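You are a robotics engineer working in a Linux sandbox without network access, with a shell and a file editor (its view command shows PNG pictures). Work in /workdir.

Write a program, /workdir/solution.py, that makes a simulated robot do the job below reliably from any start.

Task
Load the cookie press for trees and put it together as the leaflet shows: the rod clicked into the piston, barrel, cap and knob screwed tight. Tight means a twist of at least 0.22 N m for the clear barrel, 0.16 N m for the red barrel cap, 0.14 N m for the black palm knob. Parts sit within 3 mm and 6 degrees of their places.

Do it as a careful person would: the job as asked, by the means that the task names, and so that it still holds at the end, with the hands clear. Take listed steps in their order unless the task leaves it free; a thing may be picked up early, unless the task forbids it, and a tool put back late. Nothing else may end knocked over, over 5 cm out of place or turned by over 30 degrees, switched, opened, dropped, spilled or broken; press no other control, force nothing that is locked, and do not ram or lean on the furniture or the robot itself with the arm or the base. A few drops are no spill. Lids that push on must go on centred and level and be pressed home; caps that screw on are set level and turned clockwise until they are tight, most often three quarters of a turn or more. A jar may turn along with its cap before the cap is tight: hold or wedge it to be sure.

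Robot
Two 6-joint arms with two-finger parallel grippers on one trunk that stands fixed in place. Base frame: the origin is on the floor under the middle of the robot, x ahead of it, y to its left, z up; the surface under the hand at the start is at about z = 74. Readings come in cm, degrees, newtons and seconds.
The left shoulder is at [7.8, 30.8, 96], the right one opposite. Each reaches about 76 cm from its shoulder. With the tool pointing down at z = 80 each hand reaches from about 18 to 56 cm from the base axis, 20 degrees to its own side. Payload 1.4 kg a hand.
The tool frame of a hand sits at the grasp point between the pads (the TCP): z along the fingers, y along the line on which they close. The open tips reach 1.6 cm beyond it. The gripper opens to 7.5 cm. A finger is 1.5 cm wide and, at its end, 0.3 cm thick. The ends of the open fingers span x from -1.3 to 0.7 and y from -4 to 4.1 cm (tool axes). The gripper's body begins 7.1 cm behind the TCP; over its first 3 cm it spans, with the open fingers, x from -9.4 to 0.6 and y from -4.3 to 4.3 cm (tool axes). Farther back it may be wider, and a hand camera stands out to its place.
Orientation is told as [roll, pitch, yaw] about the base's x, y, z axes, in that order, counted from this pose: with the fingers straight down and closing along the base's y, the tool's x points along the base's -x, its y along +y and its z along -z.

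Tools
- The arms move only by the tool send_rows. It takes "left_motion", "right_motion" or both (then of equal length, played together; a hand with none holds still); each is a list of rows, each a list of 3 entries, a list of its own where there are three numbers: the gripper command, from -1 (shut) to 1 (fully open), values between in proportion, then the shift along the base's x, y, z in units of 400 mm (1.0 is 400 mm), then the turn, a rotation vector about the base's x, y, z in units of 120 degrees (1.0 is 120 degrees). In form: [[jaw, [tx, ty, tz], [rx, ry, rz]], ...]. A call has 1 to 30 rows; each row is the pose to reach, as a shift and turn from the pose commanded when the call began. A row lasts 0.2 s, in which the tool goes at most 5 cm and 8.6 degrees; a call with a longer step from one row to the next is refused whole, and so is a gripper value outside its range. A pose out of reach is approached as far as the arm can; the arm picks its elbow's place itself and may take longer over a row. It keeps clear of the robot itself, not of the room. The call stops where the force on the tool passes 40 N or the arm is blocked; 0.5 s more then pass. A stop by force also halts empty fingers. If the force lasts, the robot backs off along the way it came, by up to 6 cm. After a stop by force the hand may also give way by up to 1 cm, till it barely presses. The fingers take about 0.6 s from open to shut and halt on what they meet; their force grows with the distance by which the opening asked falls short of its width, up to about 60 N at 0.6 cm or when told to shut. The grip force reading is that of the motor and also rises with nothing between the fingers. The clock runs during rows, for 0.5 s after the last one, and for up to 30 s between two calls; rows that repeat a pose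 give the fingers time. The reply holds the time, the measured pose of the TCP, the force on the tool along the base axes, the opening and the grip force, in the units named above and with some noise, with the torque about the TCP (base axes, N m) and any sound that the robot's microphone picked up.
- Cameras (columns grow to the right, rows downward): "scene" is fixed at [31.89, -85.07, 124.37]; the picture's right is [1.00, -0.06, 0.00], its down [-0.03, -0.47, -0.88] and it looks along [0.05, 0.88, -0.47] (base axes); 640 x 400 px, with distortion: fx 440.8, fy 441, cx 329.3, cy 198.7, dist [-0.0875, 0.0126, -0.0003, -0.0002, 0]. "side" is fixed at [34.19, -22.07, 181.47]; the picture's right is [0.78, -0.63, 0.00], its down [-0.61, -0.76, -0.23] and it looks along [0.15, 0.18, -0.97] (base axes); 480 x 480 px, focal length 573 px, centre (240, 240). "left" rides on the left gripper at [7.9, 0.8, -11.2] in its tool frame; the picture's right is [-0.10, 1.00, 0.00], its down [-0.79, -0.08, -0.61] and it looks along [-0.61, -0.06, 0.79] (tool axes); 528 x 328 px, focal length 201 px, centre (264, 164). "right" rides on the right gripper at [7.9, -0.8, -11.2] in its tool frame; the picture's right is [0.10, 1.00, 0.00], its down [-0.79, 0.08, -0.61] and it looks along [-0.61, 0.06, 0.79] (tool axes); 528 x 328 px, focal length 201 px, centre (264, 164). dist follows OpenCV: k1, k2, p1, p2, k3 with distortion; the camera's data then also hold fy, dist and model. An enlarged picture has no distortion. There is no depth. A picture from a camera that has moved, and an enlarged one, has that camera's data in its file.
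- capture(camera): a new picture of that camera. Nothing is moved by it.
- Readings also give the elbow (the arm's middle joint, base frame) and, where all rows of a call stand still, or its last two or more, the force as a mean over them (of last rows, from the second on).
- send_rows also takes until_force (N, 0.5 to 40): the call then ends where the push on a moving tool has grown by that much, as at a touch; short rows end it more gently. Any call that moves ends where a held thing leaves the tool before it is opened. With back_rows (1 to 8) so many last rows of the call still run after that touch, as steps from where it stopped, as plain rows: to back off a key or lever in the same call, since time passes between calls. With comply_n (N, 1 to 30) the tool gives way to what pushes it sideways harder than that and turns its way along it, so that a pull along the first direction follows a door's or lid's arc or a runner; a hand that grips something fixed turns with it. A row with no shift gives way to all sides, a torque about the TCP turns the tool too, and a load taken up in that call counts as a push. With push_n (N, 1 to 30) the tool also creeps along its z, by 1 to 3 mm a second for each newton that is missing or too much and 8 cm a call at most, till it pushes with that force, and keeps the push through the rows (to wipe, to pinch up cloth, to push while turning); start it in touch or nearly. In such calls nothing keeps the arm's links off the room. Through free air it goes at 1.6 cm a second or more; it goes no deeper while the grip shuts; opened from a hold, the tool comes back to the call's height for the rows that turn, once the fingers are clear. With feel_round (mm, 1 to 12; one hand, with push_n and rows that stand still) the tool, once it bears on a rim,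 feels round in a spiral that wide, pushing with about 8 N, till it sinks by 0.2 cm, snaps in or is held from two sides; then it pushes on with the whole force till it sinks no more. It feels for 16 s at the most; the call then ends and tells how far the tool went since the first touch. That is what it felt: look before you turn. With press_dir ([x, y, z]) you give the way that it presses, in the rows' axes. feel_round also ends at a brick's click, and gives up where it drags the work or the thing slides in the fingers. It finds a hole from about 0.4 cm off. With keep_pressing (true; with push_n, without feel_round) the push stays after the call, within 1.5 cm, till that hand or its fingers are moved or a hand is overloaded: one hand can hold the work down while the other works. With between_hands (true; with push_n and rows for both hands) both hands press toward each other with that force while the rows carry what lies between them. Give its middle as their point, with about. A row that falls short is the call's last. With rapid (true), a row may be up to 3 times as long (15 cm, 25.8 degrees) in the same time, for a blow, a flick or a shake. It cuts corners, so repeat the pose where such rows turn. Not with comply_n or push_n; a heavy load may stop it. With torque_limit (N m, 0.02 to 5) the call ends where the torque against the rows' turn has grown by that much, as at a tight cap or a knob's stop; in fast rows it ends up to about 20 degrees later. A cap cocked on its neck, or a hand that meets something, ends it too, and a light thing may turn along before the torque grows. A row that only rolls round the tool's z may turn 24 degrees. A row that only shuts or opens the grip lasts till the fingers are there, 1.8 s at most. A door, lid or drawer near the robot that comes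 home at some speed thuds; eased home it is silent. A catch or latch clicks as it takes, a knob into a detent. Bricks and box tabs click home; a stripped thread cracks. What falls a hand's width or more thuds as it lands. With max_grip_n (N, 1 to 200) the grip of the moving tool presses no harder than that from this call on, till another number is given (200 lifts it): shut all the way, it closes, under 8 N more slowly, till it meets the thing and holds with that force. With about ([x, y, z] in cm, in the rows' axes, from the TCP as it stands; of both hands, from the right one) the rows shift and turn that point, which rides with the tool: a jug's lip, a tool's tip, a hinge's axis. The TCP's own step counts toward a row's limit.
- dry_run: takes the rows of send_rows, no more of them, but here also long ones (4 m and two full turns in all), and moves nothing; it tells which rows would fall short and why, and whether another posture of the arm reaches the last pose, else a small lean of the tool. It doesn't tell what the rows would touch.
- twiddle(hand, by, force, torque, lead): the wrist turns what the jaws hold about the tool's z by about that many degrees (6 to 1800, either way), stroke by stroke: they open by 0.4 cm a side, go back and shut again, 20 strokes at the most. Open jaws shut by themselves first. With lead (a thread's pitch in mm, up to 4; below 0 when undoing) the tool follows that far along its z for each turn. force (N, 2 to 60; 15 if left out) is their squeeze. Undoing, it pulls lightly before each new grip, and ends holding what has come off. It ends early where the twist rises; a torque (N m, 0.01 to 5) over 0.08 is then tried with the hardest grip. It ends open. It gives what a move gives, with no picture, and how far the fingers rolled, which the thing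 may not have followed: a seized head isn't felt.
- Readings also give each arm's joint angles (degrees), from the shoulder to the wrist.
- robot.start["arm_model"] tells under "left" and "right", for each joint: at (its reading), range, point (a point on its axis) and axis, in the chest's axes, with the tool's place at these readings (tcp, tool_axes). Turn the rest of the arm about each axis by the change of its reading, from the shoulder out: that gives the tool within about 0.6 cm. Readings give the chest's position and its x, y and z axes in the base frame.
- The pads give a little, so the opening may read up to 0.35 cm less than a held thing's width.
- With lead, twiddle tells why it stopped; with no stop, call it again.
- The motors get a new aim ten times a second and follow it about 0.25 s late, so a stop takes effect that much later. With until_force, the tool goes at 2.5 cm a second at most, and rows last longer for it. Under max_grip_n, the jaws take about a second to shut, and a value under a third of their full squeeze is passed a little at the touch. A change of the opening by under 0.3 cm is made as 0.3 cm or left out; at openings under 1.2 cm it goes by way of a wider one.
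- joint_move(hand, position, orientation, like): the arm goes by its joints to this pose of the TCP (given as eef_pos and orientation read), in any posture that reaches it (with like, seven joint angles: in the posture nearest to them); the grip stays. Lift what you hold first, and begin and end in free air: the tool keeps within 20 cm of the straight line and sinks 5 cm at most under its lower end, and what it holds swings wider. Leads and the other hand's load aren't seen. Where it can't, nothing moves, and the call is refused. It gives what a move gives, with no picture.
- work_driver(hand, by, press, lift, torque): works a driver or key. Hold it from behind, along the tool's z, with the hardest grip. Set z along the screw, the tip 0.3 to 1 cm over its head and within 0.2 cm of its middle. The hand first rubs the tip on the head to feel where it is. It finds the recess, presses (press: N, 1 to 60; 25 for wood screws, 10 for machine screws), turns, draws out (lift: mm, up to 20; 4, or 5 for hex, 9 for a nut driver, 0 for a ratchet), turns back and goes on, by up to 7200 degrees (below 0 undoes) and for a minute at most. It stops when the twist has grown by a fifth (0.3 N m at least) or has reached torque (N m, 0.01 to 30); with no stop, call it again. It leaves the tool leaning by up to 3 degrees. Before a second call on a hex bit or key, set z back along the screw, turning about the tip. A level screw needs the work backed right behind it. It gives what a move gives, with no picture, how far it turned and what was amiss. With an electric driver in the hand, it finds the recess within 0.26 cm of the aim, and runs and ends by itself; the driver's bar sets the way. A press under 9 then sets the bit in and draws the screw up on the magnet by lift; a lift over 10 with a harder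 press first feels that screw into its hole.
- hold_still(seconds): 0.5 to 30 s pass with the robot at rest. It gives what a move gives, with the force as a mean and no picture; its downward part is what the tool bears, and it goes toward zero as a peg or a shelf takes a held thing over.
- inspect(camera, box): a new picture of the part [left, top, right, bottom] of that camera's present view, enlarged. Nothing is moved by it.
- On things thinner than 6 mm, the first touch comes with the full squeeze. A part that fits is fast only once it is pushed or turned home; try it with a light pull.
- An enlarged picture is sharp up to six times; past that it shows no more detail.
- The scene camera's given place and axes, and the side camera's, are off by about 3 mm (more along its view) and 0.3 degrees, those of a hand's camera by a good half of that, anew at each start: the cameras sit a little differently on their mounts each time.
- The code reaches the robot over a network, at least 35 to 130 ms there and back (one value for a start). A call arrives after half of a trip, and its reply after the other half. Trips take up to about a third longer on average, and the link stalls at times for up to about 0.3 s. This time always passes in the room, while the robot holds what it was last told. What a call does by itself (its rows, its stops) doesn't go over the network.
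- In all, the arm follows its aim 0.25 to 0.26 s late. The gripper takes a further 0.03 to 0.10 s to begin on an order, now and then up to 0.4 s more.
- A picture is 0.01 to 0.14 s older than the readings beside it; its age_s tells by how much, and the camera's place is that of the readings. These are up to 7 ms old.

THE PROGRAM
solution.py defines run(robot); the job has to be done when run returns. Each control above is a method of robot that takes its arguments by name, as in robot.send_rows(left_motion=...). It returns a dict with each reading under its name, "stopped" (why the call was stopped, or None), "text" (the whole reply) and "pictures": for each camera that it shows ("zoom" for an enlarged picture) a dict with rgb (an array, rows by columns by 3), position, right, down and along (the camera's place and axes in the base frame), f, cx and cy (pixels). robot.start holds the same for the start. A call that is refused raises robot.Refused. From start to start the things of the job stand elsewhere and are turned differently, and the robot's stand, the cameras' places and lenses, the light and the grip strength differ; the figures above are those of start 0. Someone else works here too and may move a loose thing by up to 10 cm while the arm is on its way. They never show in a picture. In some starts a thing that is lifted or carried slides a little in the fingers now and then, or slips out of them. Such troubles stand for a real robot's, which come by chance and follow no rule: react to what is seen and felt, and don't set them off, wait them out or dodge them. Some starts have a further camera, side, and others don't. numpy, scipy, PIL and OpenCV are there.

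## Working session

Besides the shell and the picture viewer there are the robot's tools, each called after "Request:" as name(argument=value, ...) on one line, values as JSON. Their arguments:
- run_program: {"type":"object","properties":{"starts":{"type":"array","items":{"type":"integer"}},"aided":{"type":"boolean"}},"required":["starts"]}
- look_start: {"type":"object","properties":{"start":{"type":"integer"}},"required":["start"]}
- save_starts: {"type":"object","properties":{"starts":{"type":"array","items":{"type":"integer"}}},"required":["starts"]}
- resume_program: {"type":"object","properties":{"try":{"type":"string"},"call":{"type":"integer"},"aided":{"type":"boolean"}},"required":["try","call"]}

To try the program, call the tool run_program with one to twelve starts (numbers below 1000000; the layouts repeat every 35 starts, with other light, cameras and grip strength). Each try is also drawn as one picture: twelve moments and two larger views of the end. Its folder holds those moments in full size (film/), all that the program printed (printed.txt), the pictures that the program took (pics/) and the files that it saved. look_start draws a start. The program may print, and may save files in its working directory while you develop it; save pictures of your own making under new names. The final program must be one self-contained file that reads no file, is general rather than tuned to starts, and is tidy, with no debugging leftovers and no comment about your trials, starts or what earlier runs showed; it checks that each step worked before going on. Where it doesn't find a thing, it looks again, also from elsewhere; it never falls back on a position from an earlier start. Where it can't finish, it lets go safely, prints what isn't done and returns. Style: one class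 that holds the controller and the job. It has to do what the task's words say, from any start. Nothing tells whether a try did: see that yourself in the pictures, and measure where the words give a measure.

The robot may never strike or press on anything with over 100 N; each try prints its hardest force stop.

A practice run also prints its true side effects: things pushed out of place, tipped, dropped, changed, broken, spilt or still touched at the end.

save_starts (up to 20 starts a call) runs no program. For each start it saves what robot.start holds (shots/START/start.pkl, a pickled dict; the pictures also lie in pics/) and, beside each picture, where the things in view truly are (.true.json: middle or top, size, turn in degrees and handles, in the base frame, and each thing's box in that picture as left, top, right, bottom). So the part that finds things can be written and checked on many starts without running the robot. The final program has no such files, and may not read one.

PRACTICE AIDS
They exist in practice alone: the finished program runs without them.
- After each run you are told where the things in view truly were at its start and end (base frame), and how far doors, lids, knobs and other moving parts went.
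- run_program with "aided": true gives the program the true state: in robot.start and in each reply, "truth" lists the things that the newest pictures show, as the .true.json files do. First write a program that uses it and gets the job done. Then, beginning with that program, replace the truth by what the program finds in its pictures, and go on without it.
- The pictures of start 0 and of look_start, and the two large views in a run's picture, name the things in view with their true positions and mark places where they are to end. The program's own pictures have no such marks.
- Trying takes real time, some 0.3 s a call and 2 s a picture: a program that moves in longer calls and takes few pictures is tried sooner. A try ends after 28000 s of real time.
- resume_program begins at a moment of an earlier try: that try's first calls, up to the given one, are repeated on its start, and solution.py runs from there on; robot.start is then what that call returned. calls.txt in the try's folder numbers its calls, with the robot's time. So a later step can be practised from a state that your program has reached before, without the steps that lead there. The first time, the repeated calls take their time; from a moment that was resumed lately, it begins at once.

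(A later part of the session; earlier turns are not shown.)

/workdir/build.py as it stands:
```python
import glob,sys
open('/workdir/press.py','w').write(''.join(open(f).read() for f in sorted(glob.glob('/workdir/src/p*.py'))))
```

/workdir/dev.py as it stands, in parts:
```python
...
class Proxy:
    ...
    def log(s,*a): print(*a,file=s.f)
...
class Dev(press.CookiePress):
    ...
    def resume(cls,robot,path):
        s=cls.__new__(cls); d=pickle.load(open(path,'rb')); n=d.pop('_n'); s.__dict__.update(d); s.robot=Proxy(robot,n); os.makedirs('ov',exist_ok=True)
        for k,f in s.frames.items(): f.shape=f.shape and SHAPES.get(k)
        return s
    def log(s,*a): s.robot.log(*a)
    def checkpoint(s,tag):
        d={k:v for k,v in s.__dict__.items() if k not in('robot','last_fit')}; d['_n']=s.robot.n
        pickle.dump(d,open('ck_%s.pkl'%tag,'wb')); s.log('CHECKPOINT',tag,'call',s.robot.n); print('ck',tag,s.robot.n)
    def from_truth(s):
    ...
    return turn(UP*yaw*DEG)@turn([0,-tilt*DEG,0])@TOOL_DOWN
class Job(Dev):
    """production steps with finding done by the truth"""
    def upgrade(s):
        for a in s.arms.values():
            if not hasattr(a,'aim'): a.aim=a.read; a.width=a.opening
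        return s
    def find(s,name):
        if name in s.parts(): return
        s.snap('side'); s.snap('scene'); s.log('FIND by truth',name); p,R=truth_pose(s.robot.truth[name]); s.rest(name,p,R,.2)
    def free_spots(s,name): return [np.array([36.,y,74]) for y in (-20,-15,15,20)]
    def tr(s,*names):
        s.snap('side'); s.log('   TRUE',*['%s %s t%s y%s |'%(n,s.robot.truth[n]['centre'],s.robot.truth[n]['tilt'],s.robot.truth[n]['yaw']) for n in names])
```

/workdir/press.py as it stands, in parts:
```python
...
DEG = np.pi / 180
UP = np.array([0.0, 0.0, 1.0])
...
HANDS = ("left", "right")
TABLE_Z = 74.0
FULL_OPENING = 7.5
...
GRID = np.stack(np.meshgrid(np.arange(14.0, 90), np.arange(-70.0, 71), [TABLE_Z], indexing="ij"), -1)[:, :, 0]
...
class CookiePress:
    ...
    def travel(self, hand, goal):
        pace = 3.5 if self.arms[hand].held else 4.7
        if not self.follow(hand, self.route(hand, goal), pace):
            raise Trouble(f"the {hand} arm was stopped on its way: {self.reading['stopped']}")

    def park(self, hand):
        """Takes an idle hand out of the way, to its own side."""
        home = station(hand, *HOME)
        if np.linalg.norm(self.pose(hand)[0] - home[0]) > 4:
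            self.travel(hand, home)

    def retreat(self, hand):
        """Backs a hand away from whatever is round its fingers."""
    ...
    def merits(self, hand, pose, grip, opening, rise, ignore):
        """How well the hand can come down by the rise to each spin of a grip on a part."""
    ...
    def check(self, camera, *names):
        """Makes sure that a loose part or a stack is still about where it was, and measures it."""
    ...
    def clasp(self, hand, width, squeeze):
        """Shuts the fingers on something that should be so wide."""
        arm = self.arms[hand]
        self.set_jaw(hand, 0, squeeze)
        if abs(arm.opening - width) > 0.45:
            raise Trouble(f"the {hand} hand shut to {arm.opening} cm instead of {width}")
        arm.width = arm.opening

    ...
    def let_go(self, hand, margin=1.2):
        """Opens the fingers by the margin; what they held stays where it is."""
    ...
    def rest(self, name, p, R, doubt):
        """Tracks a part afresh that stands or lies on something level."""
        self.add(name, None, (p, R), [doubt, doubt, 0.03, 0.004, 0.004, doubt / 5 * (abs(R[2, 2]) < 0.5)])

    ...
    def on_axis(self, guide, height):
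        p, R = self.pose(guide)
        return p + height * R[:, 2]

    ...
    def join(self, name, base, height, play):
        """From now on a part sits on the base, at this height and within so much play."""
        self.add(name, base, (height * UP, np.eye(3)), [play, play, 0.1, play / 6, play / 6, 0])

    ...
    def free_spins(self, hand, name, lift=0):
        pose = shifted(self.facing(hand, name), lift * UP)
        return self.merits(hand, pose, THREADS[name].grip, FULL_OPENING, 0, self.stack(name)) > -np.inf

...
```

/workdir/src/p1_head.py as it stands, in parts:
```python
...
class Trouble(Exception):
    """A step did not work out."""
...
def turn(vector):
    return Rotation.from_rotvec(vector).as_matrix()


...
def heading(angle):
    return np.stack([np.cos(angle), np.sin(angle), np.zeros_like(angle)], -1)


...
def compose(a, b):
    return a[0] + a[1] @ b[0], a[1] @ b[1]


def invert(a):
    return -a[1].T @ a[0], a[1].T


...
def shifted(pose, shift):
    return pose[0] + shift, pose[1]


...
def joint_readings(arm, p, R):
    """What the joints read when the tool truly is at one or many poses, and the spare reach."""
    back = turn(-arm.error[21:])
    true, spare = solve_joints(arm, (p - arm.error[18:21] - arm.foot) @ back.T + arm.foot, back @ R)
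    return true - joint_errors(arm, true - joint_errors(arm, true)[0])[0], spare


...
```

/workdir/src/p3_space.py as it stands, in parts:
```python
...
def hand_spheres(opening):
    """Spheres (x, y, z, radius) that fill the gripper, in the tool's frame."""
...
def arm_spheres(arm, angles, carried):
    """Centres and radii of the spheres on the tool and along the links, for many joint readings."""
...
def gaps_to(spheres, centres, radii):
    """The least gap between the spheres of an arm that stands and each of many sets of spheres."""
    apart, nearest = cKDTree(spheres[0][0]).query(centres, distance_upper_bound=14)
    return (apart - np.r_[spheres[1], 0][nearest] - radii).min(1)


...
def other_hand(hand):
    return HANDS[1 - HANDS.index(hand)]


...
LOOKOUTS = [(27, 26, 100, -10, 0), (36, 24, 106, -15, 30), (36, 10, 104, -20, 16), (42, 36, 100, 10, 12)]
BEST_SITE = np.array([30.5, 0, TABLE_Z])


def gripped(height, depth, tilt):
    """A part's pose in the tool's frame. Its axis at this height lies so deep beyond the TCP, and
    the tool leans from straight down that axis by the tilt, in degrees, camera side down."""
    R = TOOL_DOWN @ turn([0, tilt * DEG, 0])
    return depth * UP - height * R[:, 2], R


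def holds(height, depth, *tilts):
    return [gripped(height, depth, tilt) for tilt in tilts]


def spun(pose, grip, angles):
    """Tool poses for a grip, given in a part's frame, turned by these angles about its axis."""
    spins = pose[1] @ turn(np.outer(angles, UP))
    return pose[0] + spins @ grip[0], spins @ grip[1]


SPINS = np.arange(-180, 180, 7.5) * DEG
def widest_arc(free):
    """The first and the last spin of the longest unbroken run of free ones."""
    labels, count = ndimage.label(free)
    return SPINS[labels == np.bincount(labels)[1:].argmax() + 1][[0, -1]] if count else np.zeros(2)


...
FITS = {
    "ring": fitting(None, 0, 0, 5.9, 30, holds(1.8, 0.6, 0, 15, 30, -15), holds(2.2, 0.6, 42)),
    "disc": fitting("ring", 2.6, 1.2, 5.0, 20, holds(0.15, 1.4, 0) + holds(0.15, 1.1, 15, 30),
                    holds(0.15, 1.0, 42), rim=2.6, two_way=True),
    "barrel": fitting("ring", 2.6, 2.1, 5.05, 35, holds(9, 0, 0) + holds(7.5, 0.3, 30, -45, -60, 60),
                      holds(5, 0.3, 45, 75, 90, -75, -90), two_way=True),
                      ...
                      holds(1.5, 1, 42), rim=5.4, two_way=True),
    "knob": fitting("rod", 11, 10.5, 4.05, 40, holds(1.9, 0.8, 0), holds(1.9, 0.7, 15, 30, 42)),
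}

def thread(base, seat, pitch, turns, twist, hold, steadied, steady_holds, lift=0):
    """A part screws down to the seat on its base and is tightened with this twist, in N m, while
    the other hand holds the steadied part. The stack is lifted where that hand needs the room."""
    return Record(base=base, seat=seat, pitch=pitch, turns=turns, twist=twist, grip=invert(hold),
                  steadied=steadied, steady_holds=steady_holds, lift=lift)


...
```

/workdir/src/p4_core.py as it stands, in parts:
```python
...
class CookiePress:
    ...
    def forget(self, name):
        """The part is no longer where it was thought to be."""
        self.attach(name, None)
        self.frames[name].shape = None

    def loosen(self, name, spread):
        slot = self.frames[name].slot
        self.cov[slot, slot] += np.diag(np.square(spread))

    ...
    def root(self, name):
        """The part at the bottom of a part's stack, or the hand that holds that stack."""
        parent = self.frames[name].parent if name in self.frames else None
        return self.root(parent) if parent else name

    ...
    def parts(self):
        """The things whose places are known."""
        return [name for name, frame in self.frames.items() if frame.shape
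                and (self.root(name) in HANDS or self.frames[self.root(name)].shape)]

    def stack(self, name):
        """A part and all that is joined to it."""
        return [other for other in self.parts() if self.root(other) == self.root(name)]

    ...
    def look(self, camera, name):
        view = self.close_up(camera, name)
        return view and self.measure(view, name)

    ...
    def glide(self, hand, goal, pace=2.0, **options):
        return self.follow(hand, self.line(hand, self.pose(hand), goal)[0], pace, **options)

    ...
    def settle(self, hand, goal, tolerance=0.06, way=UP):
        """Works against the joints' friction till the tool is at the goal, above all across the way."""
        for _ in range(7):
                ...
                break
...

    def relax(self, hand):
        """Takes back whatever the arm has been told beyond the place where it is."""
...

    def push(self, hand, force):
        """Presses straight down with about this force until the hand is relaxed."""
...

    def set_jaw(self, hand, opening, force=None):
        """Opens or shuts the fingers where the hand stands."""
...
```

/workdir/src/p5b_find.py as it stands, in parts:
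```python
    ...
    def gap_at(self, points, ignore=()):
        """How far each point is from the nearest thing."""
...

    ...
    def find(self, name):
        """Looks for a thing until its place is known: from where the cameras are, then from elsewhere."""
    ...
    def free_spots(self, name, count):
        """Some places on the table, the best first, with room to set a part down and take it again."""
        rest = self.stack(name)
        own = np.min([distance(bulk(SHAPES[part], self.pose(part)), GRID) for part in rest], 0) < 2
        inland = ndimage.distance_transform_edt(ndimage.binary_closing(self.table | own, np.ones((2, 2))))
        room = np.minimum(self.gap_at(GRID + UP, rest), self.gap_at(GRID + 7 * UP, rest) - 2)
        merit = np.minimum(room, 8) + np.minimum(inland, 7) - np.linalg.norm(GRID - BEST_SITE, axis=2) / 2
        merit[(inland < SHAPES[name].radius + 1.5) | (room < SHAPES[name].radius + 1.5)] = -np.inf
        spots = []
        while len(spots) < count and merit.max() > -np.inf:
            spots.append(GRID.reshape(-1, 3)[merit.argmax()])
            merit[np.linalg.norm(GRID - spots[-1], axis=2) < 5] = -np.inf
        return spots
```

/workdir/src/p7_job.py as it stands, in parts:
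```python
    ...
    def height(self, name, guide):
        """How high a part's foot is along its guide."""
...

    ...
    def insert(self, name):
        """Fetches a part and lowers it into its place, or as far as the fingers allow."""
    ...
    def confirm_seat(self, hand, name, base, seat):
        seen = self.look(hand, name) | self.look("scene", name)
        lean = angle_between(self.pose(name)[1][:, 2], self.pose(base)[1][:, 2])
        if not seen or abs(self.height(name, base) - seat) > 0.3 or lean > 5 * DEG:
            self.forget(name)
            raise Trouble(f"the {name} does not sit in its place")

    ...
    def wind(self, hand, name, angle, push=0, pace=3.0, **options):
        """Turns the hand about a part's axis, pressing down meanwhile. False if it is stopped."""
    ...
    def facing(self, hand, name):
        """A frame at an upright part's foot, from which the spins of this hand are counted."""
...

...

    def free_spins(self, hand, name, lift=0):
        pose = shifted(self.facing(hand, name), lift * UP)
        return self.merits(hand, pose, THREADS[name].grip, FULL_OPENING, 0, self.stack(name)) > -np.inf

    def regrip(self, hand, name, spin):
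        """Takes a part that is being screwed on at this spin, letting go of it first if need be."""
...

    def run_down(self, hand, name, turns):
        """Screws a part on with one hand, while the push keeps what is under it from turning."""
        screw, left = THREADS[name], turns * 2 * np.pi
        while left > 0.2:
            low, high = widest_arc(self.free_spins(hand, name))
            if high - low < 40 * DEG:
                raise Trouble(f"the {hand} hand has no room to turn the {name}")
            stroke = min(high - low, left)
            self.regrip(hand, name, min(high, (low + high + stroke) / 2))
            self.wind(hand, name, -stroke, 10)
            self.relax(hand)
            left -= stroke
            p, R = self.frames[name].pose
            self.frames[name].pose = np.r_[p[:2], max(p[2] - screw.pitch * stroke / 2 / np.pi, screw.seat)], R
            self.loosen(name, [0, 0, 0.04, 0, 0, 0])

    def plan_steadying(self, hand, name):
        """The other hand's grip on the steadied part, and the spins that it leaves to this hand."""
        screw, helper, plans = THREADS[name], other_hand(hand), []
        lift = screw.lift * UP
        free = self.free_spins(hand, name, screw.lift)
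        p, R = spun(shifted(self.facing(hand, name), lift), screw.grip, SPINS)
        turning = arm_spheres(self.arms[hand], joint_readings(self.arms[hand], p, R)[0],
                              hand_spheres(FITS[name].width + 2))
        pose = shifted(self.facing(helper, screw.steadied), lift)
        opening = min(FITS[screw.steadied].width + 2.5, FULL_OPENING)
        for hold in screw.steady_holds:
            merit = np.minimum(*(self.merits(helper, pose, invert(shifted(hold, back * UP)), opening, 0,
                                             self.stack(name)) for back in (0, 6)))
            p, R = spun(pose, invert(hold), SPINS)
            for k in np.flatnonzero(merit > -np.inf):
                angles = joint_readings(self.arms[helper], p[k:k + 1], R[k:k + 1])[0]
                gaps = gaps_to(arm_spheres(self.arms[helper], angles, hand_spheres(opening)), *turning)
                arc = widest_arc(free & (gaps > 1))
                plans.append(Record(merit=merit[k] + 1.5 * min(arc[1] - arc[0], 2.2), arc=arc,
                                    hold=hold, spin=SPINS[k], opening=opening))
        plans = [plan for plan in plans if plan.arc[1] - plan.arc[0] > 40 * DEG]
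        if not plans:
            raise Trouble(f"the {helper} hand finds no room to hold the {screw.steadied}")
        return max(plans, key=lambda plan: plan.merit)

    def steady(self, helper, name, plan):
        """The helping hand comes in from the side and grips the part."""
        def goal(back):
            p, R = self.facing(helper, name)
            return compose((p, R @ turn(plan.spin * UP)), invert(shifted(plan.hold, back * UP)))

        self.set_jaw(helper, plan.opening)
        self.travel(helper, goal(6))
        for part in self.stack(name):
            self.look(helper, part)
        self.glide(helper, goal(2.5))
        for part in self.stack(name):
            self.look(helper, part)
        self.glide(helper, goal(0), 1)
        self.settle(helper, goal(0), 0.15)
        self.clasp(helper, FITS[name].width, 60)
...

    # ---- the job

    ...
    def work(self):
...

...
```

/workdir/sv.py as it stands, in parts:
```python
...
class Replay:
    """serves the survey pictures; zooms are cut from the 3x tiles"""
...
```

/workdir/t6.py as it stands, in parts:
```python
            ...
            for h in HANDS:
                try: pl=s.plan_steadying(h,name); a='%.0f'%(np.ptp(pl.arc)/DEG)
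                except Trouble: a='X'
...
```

```bash
cd /workdir; cat > t7.py <<'E'
from sv import *
class P(Dev): pass
k=int(sys.argv[1]); os.chdir('/tmp/o%d'%k); s=P.resume(Replay(k),'ck.pkl')
for n in s.parts():
    if n!='leaflet': s.forget(n)
hand='right'; foot=s.arms[hand].foot; print(foot)
for d in range(30,56,2):
    site=foot*[1,1,0]+d*heading(np.array(50*DEG))+74*UP
    for n in s.parts():
        if n!='leaflet': s.forget(n)
    s.rest('ring',site,np.eye(3),.1); out=[]
    for name in ('disc','barrel','dough','piston','rod','cap','collar','knob'):
        fit=FITS[name]; depth=fit.seat if fit.rim is None else max(fit.seat,fit.rim-SHAPES[name].height+1)
        goal=((s.on_axis(fit.guide,depth),np.eye(3)),fit.entry+2.5-depth,s.stack('ring'))
        out.append(name[:3]+':'+','.join('%d'%(s.merits(hand,goal[0],invert(h),fit.width+1,goal[1],goal[2])>-np.inf).sum() for h in fit.good))
        if name in THREADS:
            sc=THREADS[name]; s.join(name,sc.base,sc.seat,.05)
            out.append('(%.0f)'%(np.ptp(widest_arc(s.free_spins(hand,name)))/DEG))
        else: s.join(name,fit.guide,fit.seat,.05)
    print(d,*out)
E
python3 t7.py 0; cat > t8.py <<'E'
from off import *
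import matplotlib
E
python3 - <<'E'
import json,numpy as np
for k in range(35):
    T={}
    for c in ('left','right','scene','side'):
        for t in json.load(open(f'/workdir/shots/{k}/pics/000_{c}.true.json'))['things']: T[t['name']]=t
    near=[(n.split()[-1] if 'disc' not in n else n.split()[1],round(t['centre'][0]),round(t['centre'][1])) for n,t in T.items() if np.hypot(t['centre'][0]-31,t['centre'][1])<13]
    print(k,*['%s(%d,%d)'%x for x in near])
E
```

```text
[  5.98 -30.    96.01]
30 dis:32,19,15 bar:32,15,12,8,10 (240) dou:32,30,15,11,7 pis:32,30,15 rod:32,30,28,21 cap:11 (210) col:32,14,28,24 kno:32 (240)
32 dis:32,23,17 bar:32,17,11,8,11 (240) dou:32,30,17,12,7 pis:32,30,17 rod:32,30,28,18 cap:15 (247) col:32,13,28,24 kno:32 (240)
34 dis:32,30,19 bar:32,19,11,7,12 (240) dou:32,30,19,13,7 pis:32,30,19 rod:32,30,27,16 cap:14 (247) col:32,12,26,24 kno:32 (240)
36 dis:32,30,23 bar:32,23,11,6,15 (232) dou:32,30,22,15,8 pis:32,30,23 rod:32,30,26,15 cap:12 (247) col:17,11,25,23 kno:16 (232)
38 dis:32,30,28 bar:32,28,10,6,17 (232) dou:32,30,26,19,8 pis:32,30,28 rod:32,30,26,14 cap:11 (240) col:9,10,23,22 kno:9 (232)
40 dis:32,30,28 bar:32,28,10,5,22 (232) dou:32,30,25,23,10 pis:32,30,28 rod:28,29,25,12 cap:9 (97) col:2,8,21,22 kno:2 (97)
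42 dis:32,30,28 bar:32,28,11,6,23 (232) dou:18,27,24,23,9 pis:32,30,28 rod:16,26,24,11 cap:8 (75) col:0,7,19,21 kno:0 (52)
44 dis:32,30,28 bar:32,28,11,6,24 (232) dou:10,24,23,22,9 pis:32,30,27 rod:8,23,23,10 cap:6 (60) col:0,6,15,20 kno:0 (22)
46 dis:32,30,28 bar:30,28,10,7,23 (232) dou:3,21,22,22,8 pis:20,30,25 rod:1,20,22,8 cap:3 (52) col:0,4,10,19 kno:0 (0)
48 dis:27,30,28 bar:16,26,10,6,22 (75) dou:0,16,20,21,8 pis:12,26,24 rod:0,13,20,7 cap:1 (37) col:0,2,0,17 kno:0 (0)
50 dis:16,30,27 bar:8,24,9,6,22 (45) dou:0,0,18,20,7 pis:5,19,22 rod:0,0,18,5 cap:0 (30) col:0,1,0,14 kno:0 (0)
52 dis:8,25,23 bar:2,21,7,5,21 (15) dou:0,0,15,18,6 pis:0,0,19 rod:0,0,14,3 cap:0 (15) col:0,0,0,10 kno:0 (0)
54 dis:1,10,20 bar:0,18,5,4,20 (0) dou:0,0,11,17,5 pis:0,0,16 rod:0,0,10,0 cap:0 (7) col:0,0,0,3 kno:0 (0)
0
1 piston(33,2)
2 barrel(39,1) heart(34,8)
3
4 ring(25,6) barrel(37,4)
5 log(26,5)
6 cap(35,-9)
7 ring(32,-3) barrel(35,9)
8 log(43,3) piston(31,-6) collar(25,-10) heart(34,12)
9 ring(35,5) piston(38,-10)
10 barrel(36,2) heart(34,12)
11 ring(41,3) barrel(30,-8) heart(29,12)
12 ring(42,-2) knob(30,-12)
13 ring(40,-8) piston(28,3) heart(34,12)
14
15 barrel(36,-9) knob(24,-4) heart(29,12)
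16 barrel(36,-6) heart(34,12)
17 piston(38,5) cap(28,5) knob(34,-10)
18 piston(26,-6) heart(34,12)
19 ring(42,1) piston(22,-1)
20 cap(40,6)
21 piston(33,-3)
22 ring(22,-3) barrel(41,6) heart(29,12)
23 barrel(41,-6) cap(39,4)
24 ring(32,-10) piston(30,8) barrel(22,-4)
25 barrel(32,10) cap(36,-5)
26 ring(35,-6) knob(25,-7)
27 ring(23,3) piston(30,-8)
28 ring(30,-8)
29 barrel(38,-6) heart(34,12)
30 log(30,8)
31 piston(31,-7)
32 collar(30,-8) barrel(41,4) cap(30,7)
33 barrel(26,2) cap(42,-2) heart(34,8)
34 heart(34,12)
```

```bash
cd /workdir
python3 - <<'E'
import re
p='/workdir/src/p3_space.py'; s=open(p).read()
i=s.index('def thread(')
s=s[:i]+'''def thread(base, seat, pitch, turns, hold, twist, steadying=()):
    """A part screws down to the seat on its base, and is tight when the wrist feels this twist,
    in N m. The other hand steadies the base with one of the holds given; without any, a hard push
    keeps the stack from turning on the table."""
    return Record(base=base, seat=seat, pitch=pitch, turns=turns, grip=invert(hold), twist=twist,
                  steadying=steadying)


THREADS = {
    "barrel": thread("ring", 1.5, 0.2, 3, gripped(9, 0, 0), 0.28),
    "cap": thread("barrel", 8.8, 0.2, 3, gripped(0.55, 1.5, -13), 0.24),
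    "knob": thread("rod", 9.85, 0.13, 5, gripped(1.9, 0.8, 15), 0.25, holds(7, 0.9, -72, -65, -80)),
}
'''
s=s.replace('holds(1.9, 0.8, 0), holds(1.9, 0.7, 15, 30, 42))','holds(1.9, 0.8, 15, 0, 30), holds(1.9, 0.7, 42))')
s=s.replace('BEST_SITE = np.array([30.5, 0, TABLE_Z])\n','')
open(p,'w').write(s)

p='/workdir/src/p5b_find.py'; s=open(p).read()
s=s.replace('''        merit = np.minimum(room, 8) + np.minimum(inland, 7) - np.linalg.norm(GRID - BEST_SITE, axis=2) / 2
''','''        near, far = np.sort([np.linalg.norm((GRID - arm.foot)[..., :2], axis=2)
                             for arm in self.arms.values()], 0)
        stretch = np.maximum(near - 37, 0) + np.maximum(far - 43, 0) + far / 10
        merit = np.minimum(room, 9) + np.minimum(inland, 7) - 0.7 * stretch
''')
open(p,'w').write(s)

p='/workdir/src/p7_job.py'; s=open(p).read()
s=s.replace('''        seen = self.look(hand, name) | self.look("scene", name)
''','''        seen = any([self.look(hand, name), self.look("scene", name)])
''')
s=s.replace('''    def free_spins(self, hand, name, lift=0):
        pose = shifted(self.facing(hand, name), lift * UP)
        return self.merits(hand, pose, THREADS[name].grip, FULL_OPENING, 0, self.stack(name)) > -np.inf
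''','''    def free_spins(self, hand, name):
        return self.merits(hand, self.facing(hand, name), THREADS[name].grip, FULL_OPENING, 0,
                           self.stack(name)) > -np.inf
''')
i=s.index('    def run_down('); j=s.index('    # ---- the job')
s=s[:i]+'''    def plan_steadying(self, hand, name):
        """The other hand's grip on a part's base, and the spins that it leaves to this hand."""
        screw, helper, plans = THREADS[name], other_hand(hand), []
        free, opening = self.free_spins(hand, name), FITS[screw.base].width + 3
        p, R = spun(self.facing(hand, name), screw.grip, SPINS)
        turning = arm_spheres(self.arms[hand], joint_readings(self.arms[hand], p, R)[0],
                              hand_spheres(FITS[name].width + 2))
        pose = self.facing(helper, screw.base)
        for hold in screw.steadying:
            merit = np.minimum(*(self.merits(helper, pose, invert(shifted(hold, back * UP)), opening, 0,
                                             self.stack(name)) for back in (0, 5)))
            p, R = spun(pose, invert(hold), SPINS)
            for k in np.flatnonzero(merit > -np.inf):
                angles = joint_readings(self.arms[helper], p[k:k + 1], R[k:k + 1])[0]
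                gaps = gaps_to(arm_spheres(self.arms[helper], angles, hand_spheres(opening)), *turning)
                arc = widest_arc(free & (gaps > 1))
                plans.append(Record(merit=merit[k] + 1.5 * np.ptp(arc), arc=arc, hold=hold,
                                    spin=SPINS[k], opening=opening))
        if not plans:
            raise Trouble(f"the {helper} hand finds no room to hold the {screw.base}")
        return max(plans, key=lambda plan: plan.merit)

    def steady(self, helper, name, plan):
        """The helping hand comes in from the side and grips the part."""
        def goal(back):
            p, R = self.facing(helper, name)
            return compose((p, R @ turn(plan.spin * UP)), invert(shifted(plan.hold, back * UP)))

        self.set_jaw(helper, plan.opening)
        self.travel(helper, goal(5))
        self.check(helper, *self.stack(name))
        self.glide(helper, goal(2.5))
        self.check(helper, *self.stack(name))
        self.glide(helper, goal(0), 1)
        self.settle(helper, goal(0), 0.1)
        self.clasp(helper, FITS[name].width, 60)

    def twist(self, hand):
        """The clockwise twist that the hand feels itself putting on the work."""
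        return self.reading[hand + "_wrist_torque"][2]

    def advance(self, name, angle):
        """Keeps track of a part that has been screwed on by this angle."""
        screw, (p, R) = THREADS[name], self.frames[name].pose
        self.frames[name].pose = np.r_[p[:2], max(p[2] - screw.pitch * angle / 2 / np.pi, screw.seat)], R
        self.loosen(name, [0, 0, 0.04, 0, 0, 0])

    def bear_down(self, hand, force):
        """Pushes until the arm feels the force, and tells what had to be asked for that."""
        asked = 0.55 * force
        for _ in range(6):
            self.push(hand, asked)
            lack = force - self.arms[hand].force[2]
            if lack < 1.5:
                break
            asked += min(0.6 * lack, 6)
        return asked

    def wrench(self, hand, name, arc):
        """Turns a part under a hard push, till the whole stack slips on the table. True if it is tight."""
        asked, twists = self.bear_down(hand, 30), []
        while self.spin(hand, name) - arc[0] > 16 * DEG and len(twists) < 6:
            self.wind(hand, name, -15 * DEG, asked, 1.0)
            twists.append(self.twist(hand))
            if min(twists[-2:]) > THREADS[name].twist and len(twists) > 1:
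                return True
        return False

    def nip(self, hand, name, arc):
        """Turns a part on a steadied base, in small steps once it resists. True if it is tight."""
        for _ in range(30):
            room = self.spin(hand, name) - arc[0]
            if room < 8 * DEG:
                break
            if self.twist(hand) < 0.12:
                self.wind(hand, name, -room, 4, torque_limit=0.1)
            else:
                self.wind(hand, name, -2.5 * DEG, 4)
            if self.twist(hand) > THREADS[name].twist:
                return True
        return False

    def screw_down(self, hand, name, arc):
        """Turns a part stroke by stroke until it is tight."""
        screw = THREADS[name]
        if np.ptp(arc) < 35 * DEG:
            raise Trouble(f"the {hand} hand has no room to turn the {name}")
        gone = 0
        while gone < (screw.turns + 3) * 2 * np.pi:
            left = screw.turns * 2 * np.pi - gone
            stroke = np.ptp(arc) if screw.steadying else min(np.ptp(arc), left if left > 0.1 else 100 * DEG)
            first = arc.mean() + stroke / 2
            self.regrip(hand, name, first)
            if screw.steadying:
                tight = self.nip(hand, name, arc)
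            elif left > 0.1:
                tight = self.wind(hand, name, -stroke, 10) and False
            else:
                tight = self.wrench(hand, name, arc)
            self.relax(hand)
            self.advance(name, first - self.spin(hand, name))
            gone += max(first - self.spin(hand, name), 0.3)
            if tight:
                return
        raise Trouble(f"the {name} does not get tight")

    def screw_on(self, name):
        """Sets a part on its thread, screws it tight and sees that it has come down to its seat."""
        screw = THREADS[name]
        if self.root(name) != "ring":
            hand = self.insert(name)
            self.let_go(hand)
            self.join(name, screw.base, self.height(name, screw.base), 0.05)
        self.find("ring")
        hand = max(HANDS, key=lambda hand: np.ptp(widest_arc(self.free_spins(hand, name)))
                   + (self.gap_at(self.pose(hand)[0]) < 2))
        helper, arc = other_hand(hand), widest_arc(self.free_spins(hand, name))
        self.retreat(helper)
        self.park(helper)
        if screw.steadying:
            plan = self.plan_steadying(hand, name)
            self.retreat(hand)
            self.park(hand)
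            self.steady(helper, screw.base, plan)
            arc = plan.arc
        self.screw_down(hand, name, arc)
        for side in (hand, helper)[:1 + bool(screw.steadying)]:
            self.let_go(side, 2.5)
            self.retreat(side)
        self.loosen("ring", [0.5, 0.5, 0, 0, 0, 0])
        self.check(hand, *self.stack(name)[::-1])
        self.confirm_seat(hand, name, screw.base, screw.seat)

'''+s[j:]
open(p,'w').write(s)

p='/workdir/t6.py'; s=open(p).read()
s=s.replace("try: pl=s.plan_steadying(h,name); a='%.0f'%(np.ptp(pl.arc)/DEG)","try: a='%.0f'%(np.ptp(s.plan_steadying(h,name).arc)/DEG) if name=='knob' else ''")
open(p,'w').write(s)
E
python3 build.py; python3 t6.py "range(12)"
```

```text
0 1s [31. -3.] rin:r8 dis:l10 bar:l8 (232/ 232/) dou:l9 pis:l9 rod:r10 cap:r7 (82/ 247/) col:r9 kno:r10 (172/172 218/218)
1 1s [27. -9.] rin:r9 dis:l10 bar:r9 (232/ 240/) dou:l10 pis:r10 rod:r10 cap:r8 (52/ 247/) col:r9 kno:r10 (150/150 218/45)
2 1s [29. -9.] rin:r8 dis:l9 bar:l8 (232/ 240/) dou:r10 pis:r10 rod:r10 cap:r7 (52/ 255/) col:r9 kno:r10 (105/105 225/68)
3 1s [30. -2.] rin:r8 dis:l9 bar:l8 (232/ 240/) dou:l8 pis:l9 rod:r10 cap:r7 (90/ 240/) col:r9 kno:l10 (210/210 225/225)
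4 1s [27. -4.] rin:r9 dis:l10 bar:r8 (232/ 240/) dou:l10 pis:l9 rod:r10 cap:r8 (90/ 247/) col:r9 kno:r9 (195/195 218/218)
5 1s [27. -8.] rin:r9 dis:l9 bar:r9 (232/ 240/) dou:r10 pis:r10 rod:r10 cap:r8 (52/ 255/) col:r9 kno:r10 (135/135 225/60)
6 1s [31.  3.] rin:l8 dis:l10 bar:l8 (232/ 232/) dou:l10 pis:l9 rod:r9 cap:r7 (247/ 75/) col:r9 kno:r9 (210/52 180/180)
7 2s [31. -6.] rin:l9 dis:l10 bar:r8 (240/ 232/) dou:l9 pis:l9 rod:r10 cap:VIAl[40  4] (52/ 247/) col:r9 kno:r10 (142/142 218/60)
8 1s [27.  3.] rin:r8 dis:l10 bar:l9 (240/ 232/) dou:l10 pis:l10 rod:r10 cap:r7 (240/ 247/) col:l9 kno:r10 (225/225 210/210)
9 1s [35.  2.] rin:l9 dis:l9 bar:l8 (232/ 240/) dou:l8 pis:r10 rod:r10 cap:r5 (82/ 67/) col:r9 kno:r9 (180/180 172/172)
10 1s [26. -9.] rin:r9 dis:l9 bar:r9 (232/ 240/) dou:l10 pis:r9 rod:r10 cap:r8 (60/ 255/) col:r9 kno:r10 (150/150 225/60)
11 1s [31.  2.] rin:r9 dis:l9 bar:l8 (240/ 232/) dou:l10 pis:r10 rod:r10 cap:r8 (240/ 247/) col:r9 kno:r10 (195/195 218/218)
```

```bash
cd /workdir; python3 - <<'E'
s=open('dev.py').read()
s=s[:s.index('class Job(Dev):')]+'''class Job(Dev):
    """the production job with logs and a checkpoint before each step"""
    def attempt(s,title,step,*a):
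        k=s.__dict__.setdefault('k',0); s.checkpoint('%d'%k,quiet=True); s.log('STEP',k,title,'t%.0f'%s.robot.t); s.k=k+1
        def logged(*a):
            try: step(*a)
            except (Trouble,s.robot.Refused) as e:
                s.log('TROUBLE',e,'|',' < '.join('%s:%d'%(f.name,f.lineno) for f in traceback.extract_tb(e.__traceback__)[:0:-1])); raise
        return super().attempt(title,logged,*a)
    def steps(s):
        return super().steps()[s.__dict__.get('k',0):s.__dict__.get('until',99)]
    def take(s,name,plan):
        s.log('TAKE',name,plan.hand,'merit %.1f'%plan.merit,'tool z',(s.pose(name)[1]@plan.grip[1])[:,2],'goal',plan.goal[0]); super().take(name,plan)
    def regrip(s,hand,name,spin):
        s.log('REGRIP',name,hand,'%.0f'%(spin/DEG)); super().regrip(hand,name,spin)
        T=s.robot.truth
        if T: s.log('  YAWS',*['%s y%s z%s xy%s|'%(n,T[n]['yaw'],T[n]['foot_top_z'][0],T[n]['centre'][:2]) for n in (name,THREADS[name].base) if n in T],'est h %.2f'%s.height(name,THREADS[name].base))
    def forget(s,name):
        if sys._getframe(1).f_code.co_name not in('rating','seek'): s.log('FORGET',name,sys._getframe(1).f_code.co_name)
        super().forget(name)
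    def fetch(s,name,goal):
        s.log('FETCH',name); return super().fetch(name,goal)
    def main(s):
        try: s.work()
        except Exception: s.log('CRASH',traceback.format_exc()); print('CRASH',traceback.format_exc()[-300:])
        s.log('END t%.0f calls %d'%(s.robot.t,s.robot.n))
'''
s=s.replace("def checkpoint(s,tag):","def checkpoint(s,tag,quiet=False):").replace("s.log('CHECKPOINT',tag,'call',s.robot.n); print('ck',tag,s.robot.n)","s.log('CHECKPOINT',tag,'call',s.robot.n)")
open('dev.py','w').write(s)
E
cat > solution.py <<'E'
import sys; sys.path.insert(0,'/workdir')
from dev import *
def run(robot):
    Job(robot).main()
E
cat > ev <<'E'
#!/bin/bash
# events of runs: ./ev 025
for d in /workdir/runs/$1_*; do echo "== $(basename $d)"; grep -E "^(TROUBLE|CRASH|END|FORGET|REFUSED|STEP${2:-XX})" $d/log.txt | cut -c1-${3:-170} | uniq | head -${4:-14}; done
E
chmod +x ev
```

```text
(no output)
```

Request:
run_program(starts=[0,1,4,6], aided=true)

```text
start 0: the program ran to its end; ended at 466 s after 348 calls; force stops 0; side effects: none; picture: runs/025_start0/film.png
truly, at the start (base frame, cm): foot ring middle [47.3, -2.7, 75.3], turned -17.0 degrees; green tree disc middle [39.0, 31.0, 76.3], turned -90.0 degrees; dough log middle [58.7, 9.8, 77.8], turned 96.0 degrees; white piston middle [39.5, 10.5, 75.1], turned 33.0 degrees; orange stop collar middle [33.0, -26.9, 75.2], turned 61.0 degrees; clear barrel middle [48.3, 10.8, 76.6], turned 106.0 degrees; steel rod middle [55.0, -12.0, 80.1], turned -90.0 degrees; red barrel cap middle [46.9, -37.3, 75.0], turned -166.0 degrees; black palm knob middle [49.4, -21.6, 75.4], turned 46.0 degrees; yellow star disc middle [39.0, 39.5, 76.3], turned -90.0 degrees; pink heart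 disc middle [39.0, 22.5, 76.3], turned -90.0 degrees; white coaster middle [54.0, 35.0, 74.3], turned -90.0 degrees
truly, at the end (base frame, cm): foot ring middle [30.9, -3.3, 75.3], turned -6.0 degrees; green tree disc middle [30.8, -2.9, 76.1], turned -155.0 degrees; dough log middle [58.7, 9.8, 77.8], turned 96.0 degrees; white piston middle [39.5, 10.5, 75.1], turned 33.0 degrees; orange stop collar middle [33.0, -26.9, 75.2], turned 61.0 degrees; clear barrel middle [48.3, 10.8, 76.6], turned 106.0 degrees; steel rod middle [55.0, -12.0, 80.1], turned -90.0 degrees; red barrel cap middle [46.9, -37.3, 75.0], turned -166.0 degrees; black palm knob middle [49.4, -21.6, 75.4], turned 46.0 degrees; yellow star disc middle [39.0, 39.5, 76.3], turned -90.0 degrees; pink heart disc middle [39.0, 22.5, 76.3], turned -90.0 degrees; white coaster middle [54.0, 35.0, 74.3], turned -90.0 degrees
Trouble with 'lay the tree disc into the ring': the disc does not sit in its place
Trouble with 'lay the tree disc into the ring': the disc is nowhere to be seen
Trouble with 'lay the tree disc into the ring': the disc is nowhere to be seen
Trouble with 'lay the tree disc into the ring': the disc is nowhere to be seen
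Trouble with 'lay the tree disc into the ring': the disc is nowhere to be seen
Trouble with 'lay the tree disc into the ring': the disc is nowhere to be seen
Not done: lay the tree disc into the ring; screw the barrel tight; load the dough; put the piston in; click the rod into the piston; screw the cap tight; slide the collar on; screw the knob tight

start 1: the program ran to its end; ended at 453 s after 335 calls; force stops 0; side effects: none; picture: runs/025_start1/film.png
truly, at the start (base frame, cm): foot ring middle [42.3, -8.4, 75.3], turned 22.0 degrees; green tree disc middle [34.0, 26.0, 76.3], turned -90.0 degrees; dough log middle [54.6, 11.9, 77.8], turned 69.0 degrees; white piston middle [33.0, 1.6, 75.1], turned 140.0 degrees; orange stop collar middle [45.1, -22.1, 75.2], turned -52.0 degrees; clear barrel middle [45.5, 12.9, 76.6], turned 66.0 degrees; steel rod middle [50.0, -17.0, 80.1], turned -90.0 degrees; red barrel cap middle [30.2, -39.8, 75.0], turned -98.0 degrees; black palm knob middle [36.1, -24.6, 75.4], turned 138.0 degrees; pink heart disc middle [34.0, 17.5, 76.3], turned -90.0 degrees; yellow star disc middle [34.0, 34.5, 76.3], turned -90.0 degrees; white coaster middle [49.0, 30.0, 74.3], turned -90.0 degrees
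truly, at the end (base frame, cm): foot ring middle [26.7, -8.2, 75.3], turned 37.0 degrees; green tree disc middle [26.7, -8.3, 75.3], turned -150.0 degrees; dough log middle [54.6, 11.9, 77.8], turned 69.0 degrees; white piston middle [33.0, 1.6, 75.1], turned 140.0 degrees; orange stop collar middle [45.1, -22.1, 75.2], turned -52.0 degrees; clear barrel middle [45.5, 12.9, 76.6], turned 66.0 degrees; steel rod middle [50.0, -17.0, 80.1], turned -90.0 degrees; red barrel cap middle [30.2, -39.8, 75.0], turned -98.0 degrees; black palm knob middle [36.1, -24.6, 75.4], turned 138.0 degrees; yellow star disc middle [34.0, 34.5, 76.3], turned -90.0 degrees; pink heart disc middle [34.0, 17.5, 76.3], turned -90.0 degrees; white coaster middle [49.0, 30.0, 74.3], turned -90.0 degrees
Trouble with 'lay the tree disc into the ring': the disc does not sit in its place
Trouble with 'lay the tree disc into the ring': the disc is nowhere to be seen
Trouble with 'lay the tree disc into the ring': the disc is nowhere to be seen
Trouble with 'lay the tree disc into the ring': the disc is nowhere to be seen
Trouble with 'lay the tree disc into the ring': the disc is nowhere to be seen
Trouble with 'lay the tree disc into the ring': the disc is nowhere to be seen
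Not done: lay the tree disc into the ring; screw the barrel tight; load the dough; put the piston in; click the rod into the piston; screw the cap tight; slide the collar on; screw the knob tight

start 4: the program ran to its end; ended at 3757 s after 2913 calls; force stops 0; side effects: none; picture: runs/025_start4/film.png
truly, at the start (base frame, cm): foot ring middle [25.3, 6.4, 75.3], turned -177.0 degrees; green tree disc middle [34.0, 26.0, 76.3], turned -90.0 degrees; dough log middle [50.2, 41.3, 77.8], turned 143.0 degrees; white piston middle [47.0, 5.5, 75.1], turned -89.0 degrees; orange stop collar middle [55.5, -3.8, 75.2], turned 49.0 degrees; clear barrel middle [36.6, 3.8, 76.6], turned 31.0 degrees; steel rod middle [50.0, -17.0, 80.1], turned -90.0 degrees; red barrel cap middle [30.5, -14.0, 75.0], turned -170.0 degrees; black palm knob middle [57.0, -19.5, 75.4], turned 90.0 degrees; pink heart disc middle [34.0, 17.5, 76.3], turned -90.0 degrees; yellow star disc middle [34.0, 34.5, 76.3], turned -90.0 degrees; white coaster middle [49.0, 30.0, 74.3], turned -90.0 degrees
truly, at the end (base frame, cm): foot ring middle [23.4, -6.9, 75.3], turned 139.0 degrees; green tree disc middle [23.5, -6.9, 75.3], turned -20.0 degrees; dough log middle [23.2, -7.0, 79.3], turned -108.0 degrees; white piston middle [23.4, -6.7, 84.2], turned -105.0 degrees; orange stop collar middle [23.4, -6.8, 87.6], turned 117.0 degrees; clear barrel middle [23.3, -6.8, 80.5], turned 73.0 degrees; steel rod middle [23.4, -6.7, 89.4], turned -59.0 degrees; red barrel cap middle [23.3, -6.8, 85.3], turned -154.0 degrees; black palm knob middle [23.4, -6.7, 95.2], turned -128.0 degrees; yellow star disc middle [34.0, 34.5, 76.3], turned -90.0 degrees; pink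 heart disc middle [34.0, 17.5, 76.3], turned -90.0 degrees; white coaster middle [49.0, 30.0, 74.3], turned -90.0 degrees
Trouble with 'load the dough': the dough slipped out of the left hand
Trouble with 'screw the knob tight': the knob does not get tight
Trouble with 'screw the knob tight': the knob does not get tight
Trouble with 'screw the knob tight': the knob does not get tight
The cookie press is ready.

start 6: the program ran to its end; ended at 248 s after 268 calls; force stops 0; side effects: none; picture: runs/025_start6/film.png
truly, at the start (base frame, cm): foot ring middle [59.2, 27.4, 75.3], turned -153.0 degrees; green tree disc middle [39.0, 41.0, 76.3], turned -90.0 degrees; dough log middle [43.0, 21.3, 77.8], turned 4.0 degrees; white piston middle [53.9, 13.3, 75.1], turned 140.0 degrees; orange stop collar middle [56.9, -8.4, 75.2], turned -94.0 degrees; clear barrel middle [31.2, 39.7, 76.6], turned -76.0 degrees; steel rod middle [55.0, -2.0, 80.1], turned -90.0 degrees; red barrel cap middle [34.6, -9.1, 75.0], turned -12.0 degrees; black palm knob middle [51.5, -15.5, 75.4], turned -66.0 degrees; pink heart disc middle [39.0, 32.5, 76.3], turned -90.0 degrees; yellow star disc middle [39.0, 49.5, 76.3], turned -90.0 degrees; white coaster middle [54.0, 45.0, 74.3], turned -90.0 degrees
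truly, at the end (base frame, cm): foot ring middle [31.0, 3.2, 75.3], turned 162.0 degrees; green tree disc middle [31.0, 3.2, 75.3], turned -164.0 degrees; dough log middle [43.0, 21.3, 77.8], turned 4.0 degrees; white piston middle [53.9, 13.3, 75.1], turned 140.0 degrees; orange stop collar middle [56.9, -8.4, 75.2], turned -94.0 degrees; clear barrel middle [38.2, -4.3, 76.6], turned -136.0 degrees; steel rod middle [55.0, -2.0, 80.1], turned -90.0 degrees; red barrel cap middle [34.6, -9.1, 75.0], turned -12.0 degrees; black palm knob middle [51.5, -15.5, 75.4], turned -66.0 degrees; pink heart disc middle [39.0, 32.5, 76.3], turned -90.0 degrees; yellow star disc middle [39.0, 49.5, 76.3], turned -90.0 degrees; white coaster middle [54.0, 45.0, 74.3], turned -90.0 degrees
Trouble with 'screw the barrel tight': the barrel is not where it was
Trouble with 'screw the barrel tight': the barrel is not where it was
Trouble with 'screw the barrel tight': the barrel is not where it was
Trouble with 'screw the barrel tight': the barrel is not where it was
Trouble with 'screw the barrel tight': the barrel is not where it was
Trouble with 'screw the barrel tight': the barrel is not where it was
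Not done: screw the barrel tight; load the dough; put the piston in; click the rod into the piston; screw the cap tight; slide the collar on; screw the knob tight
```

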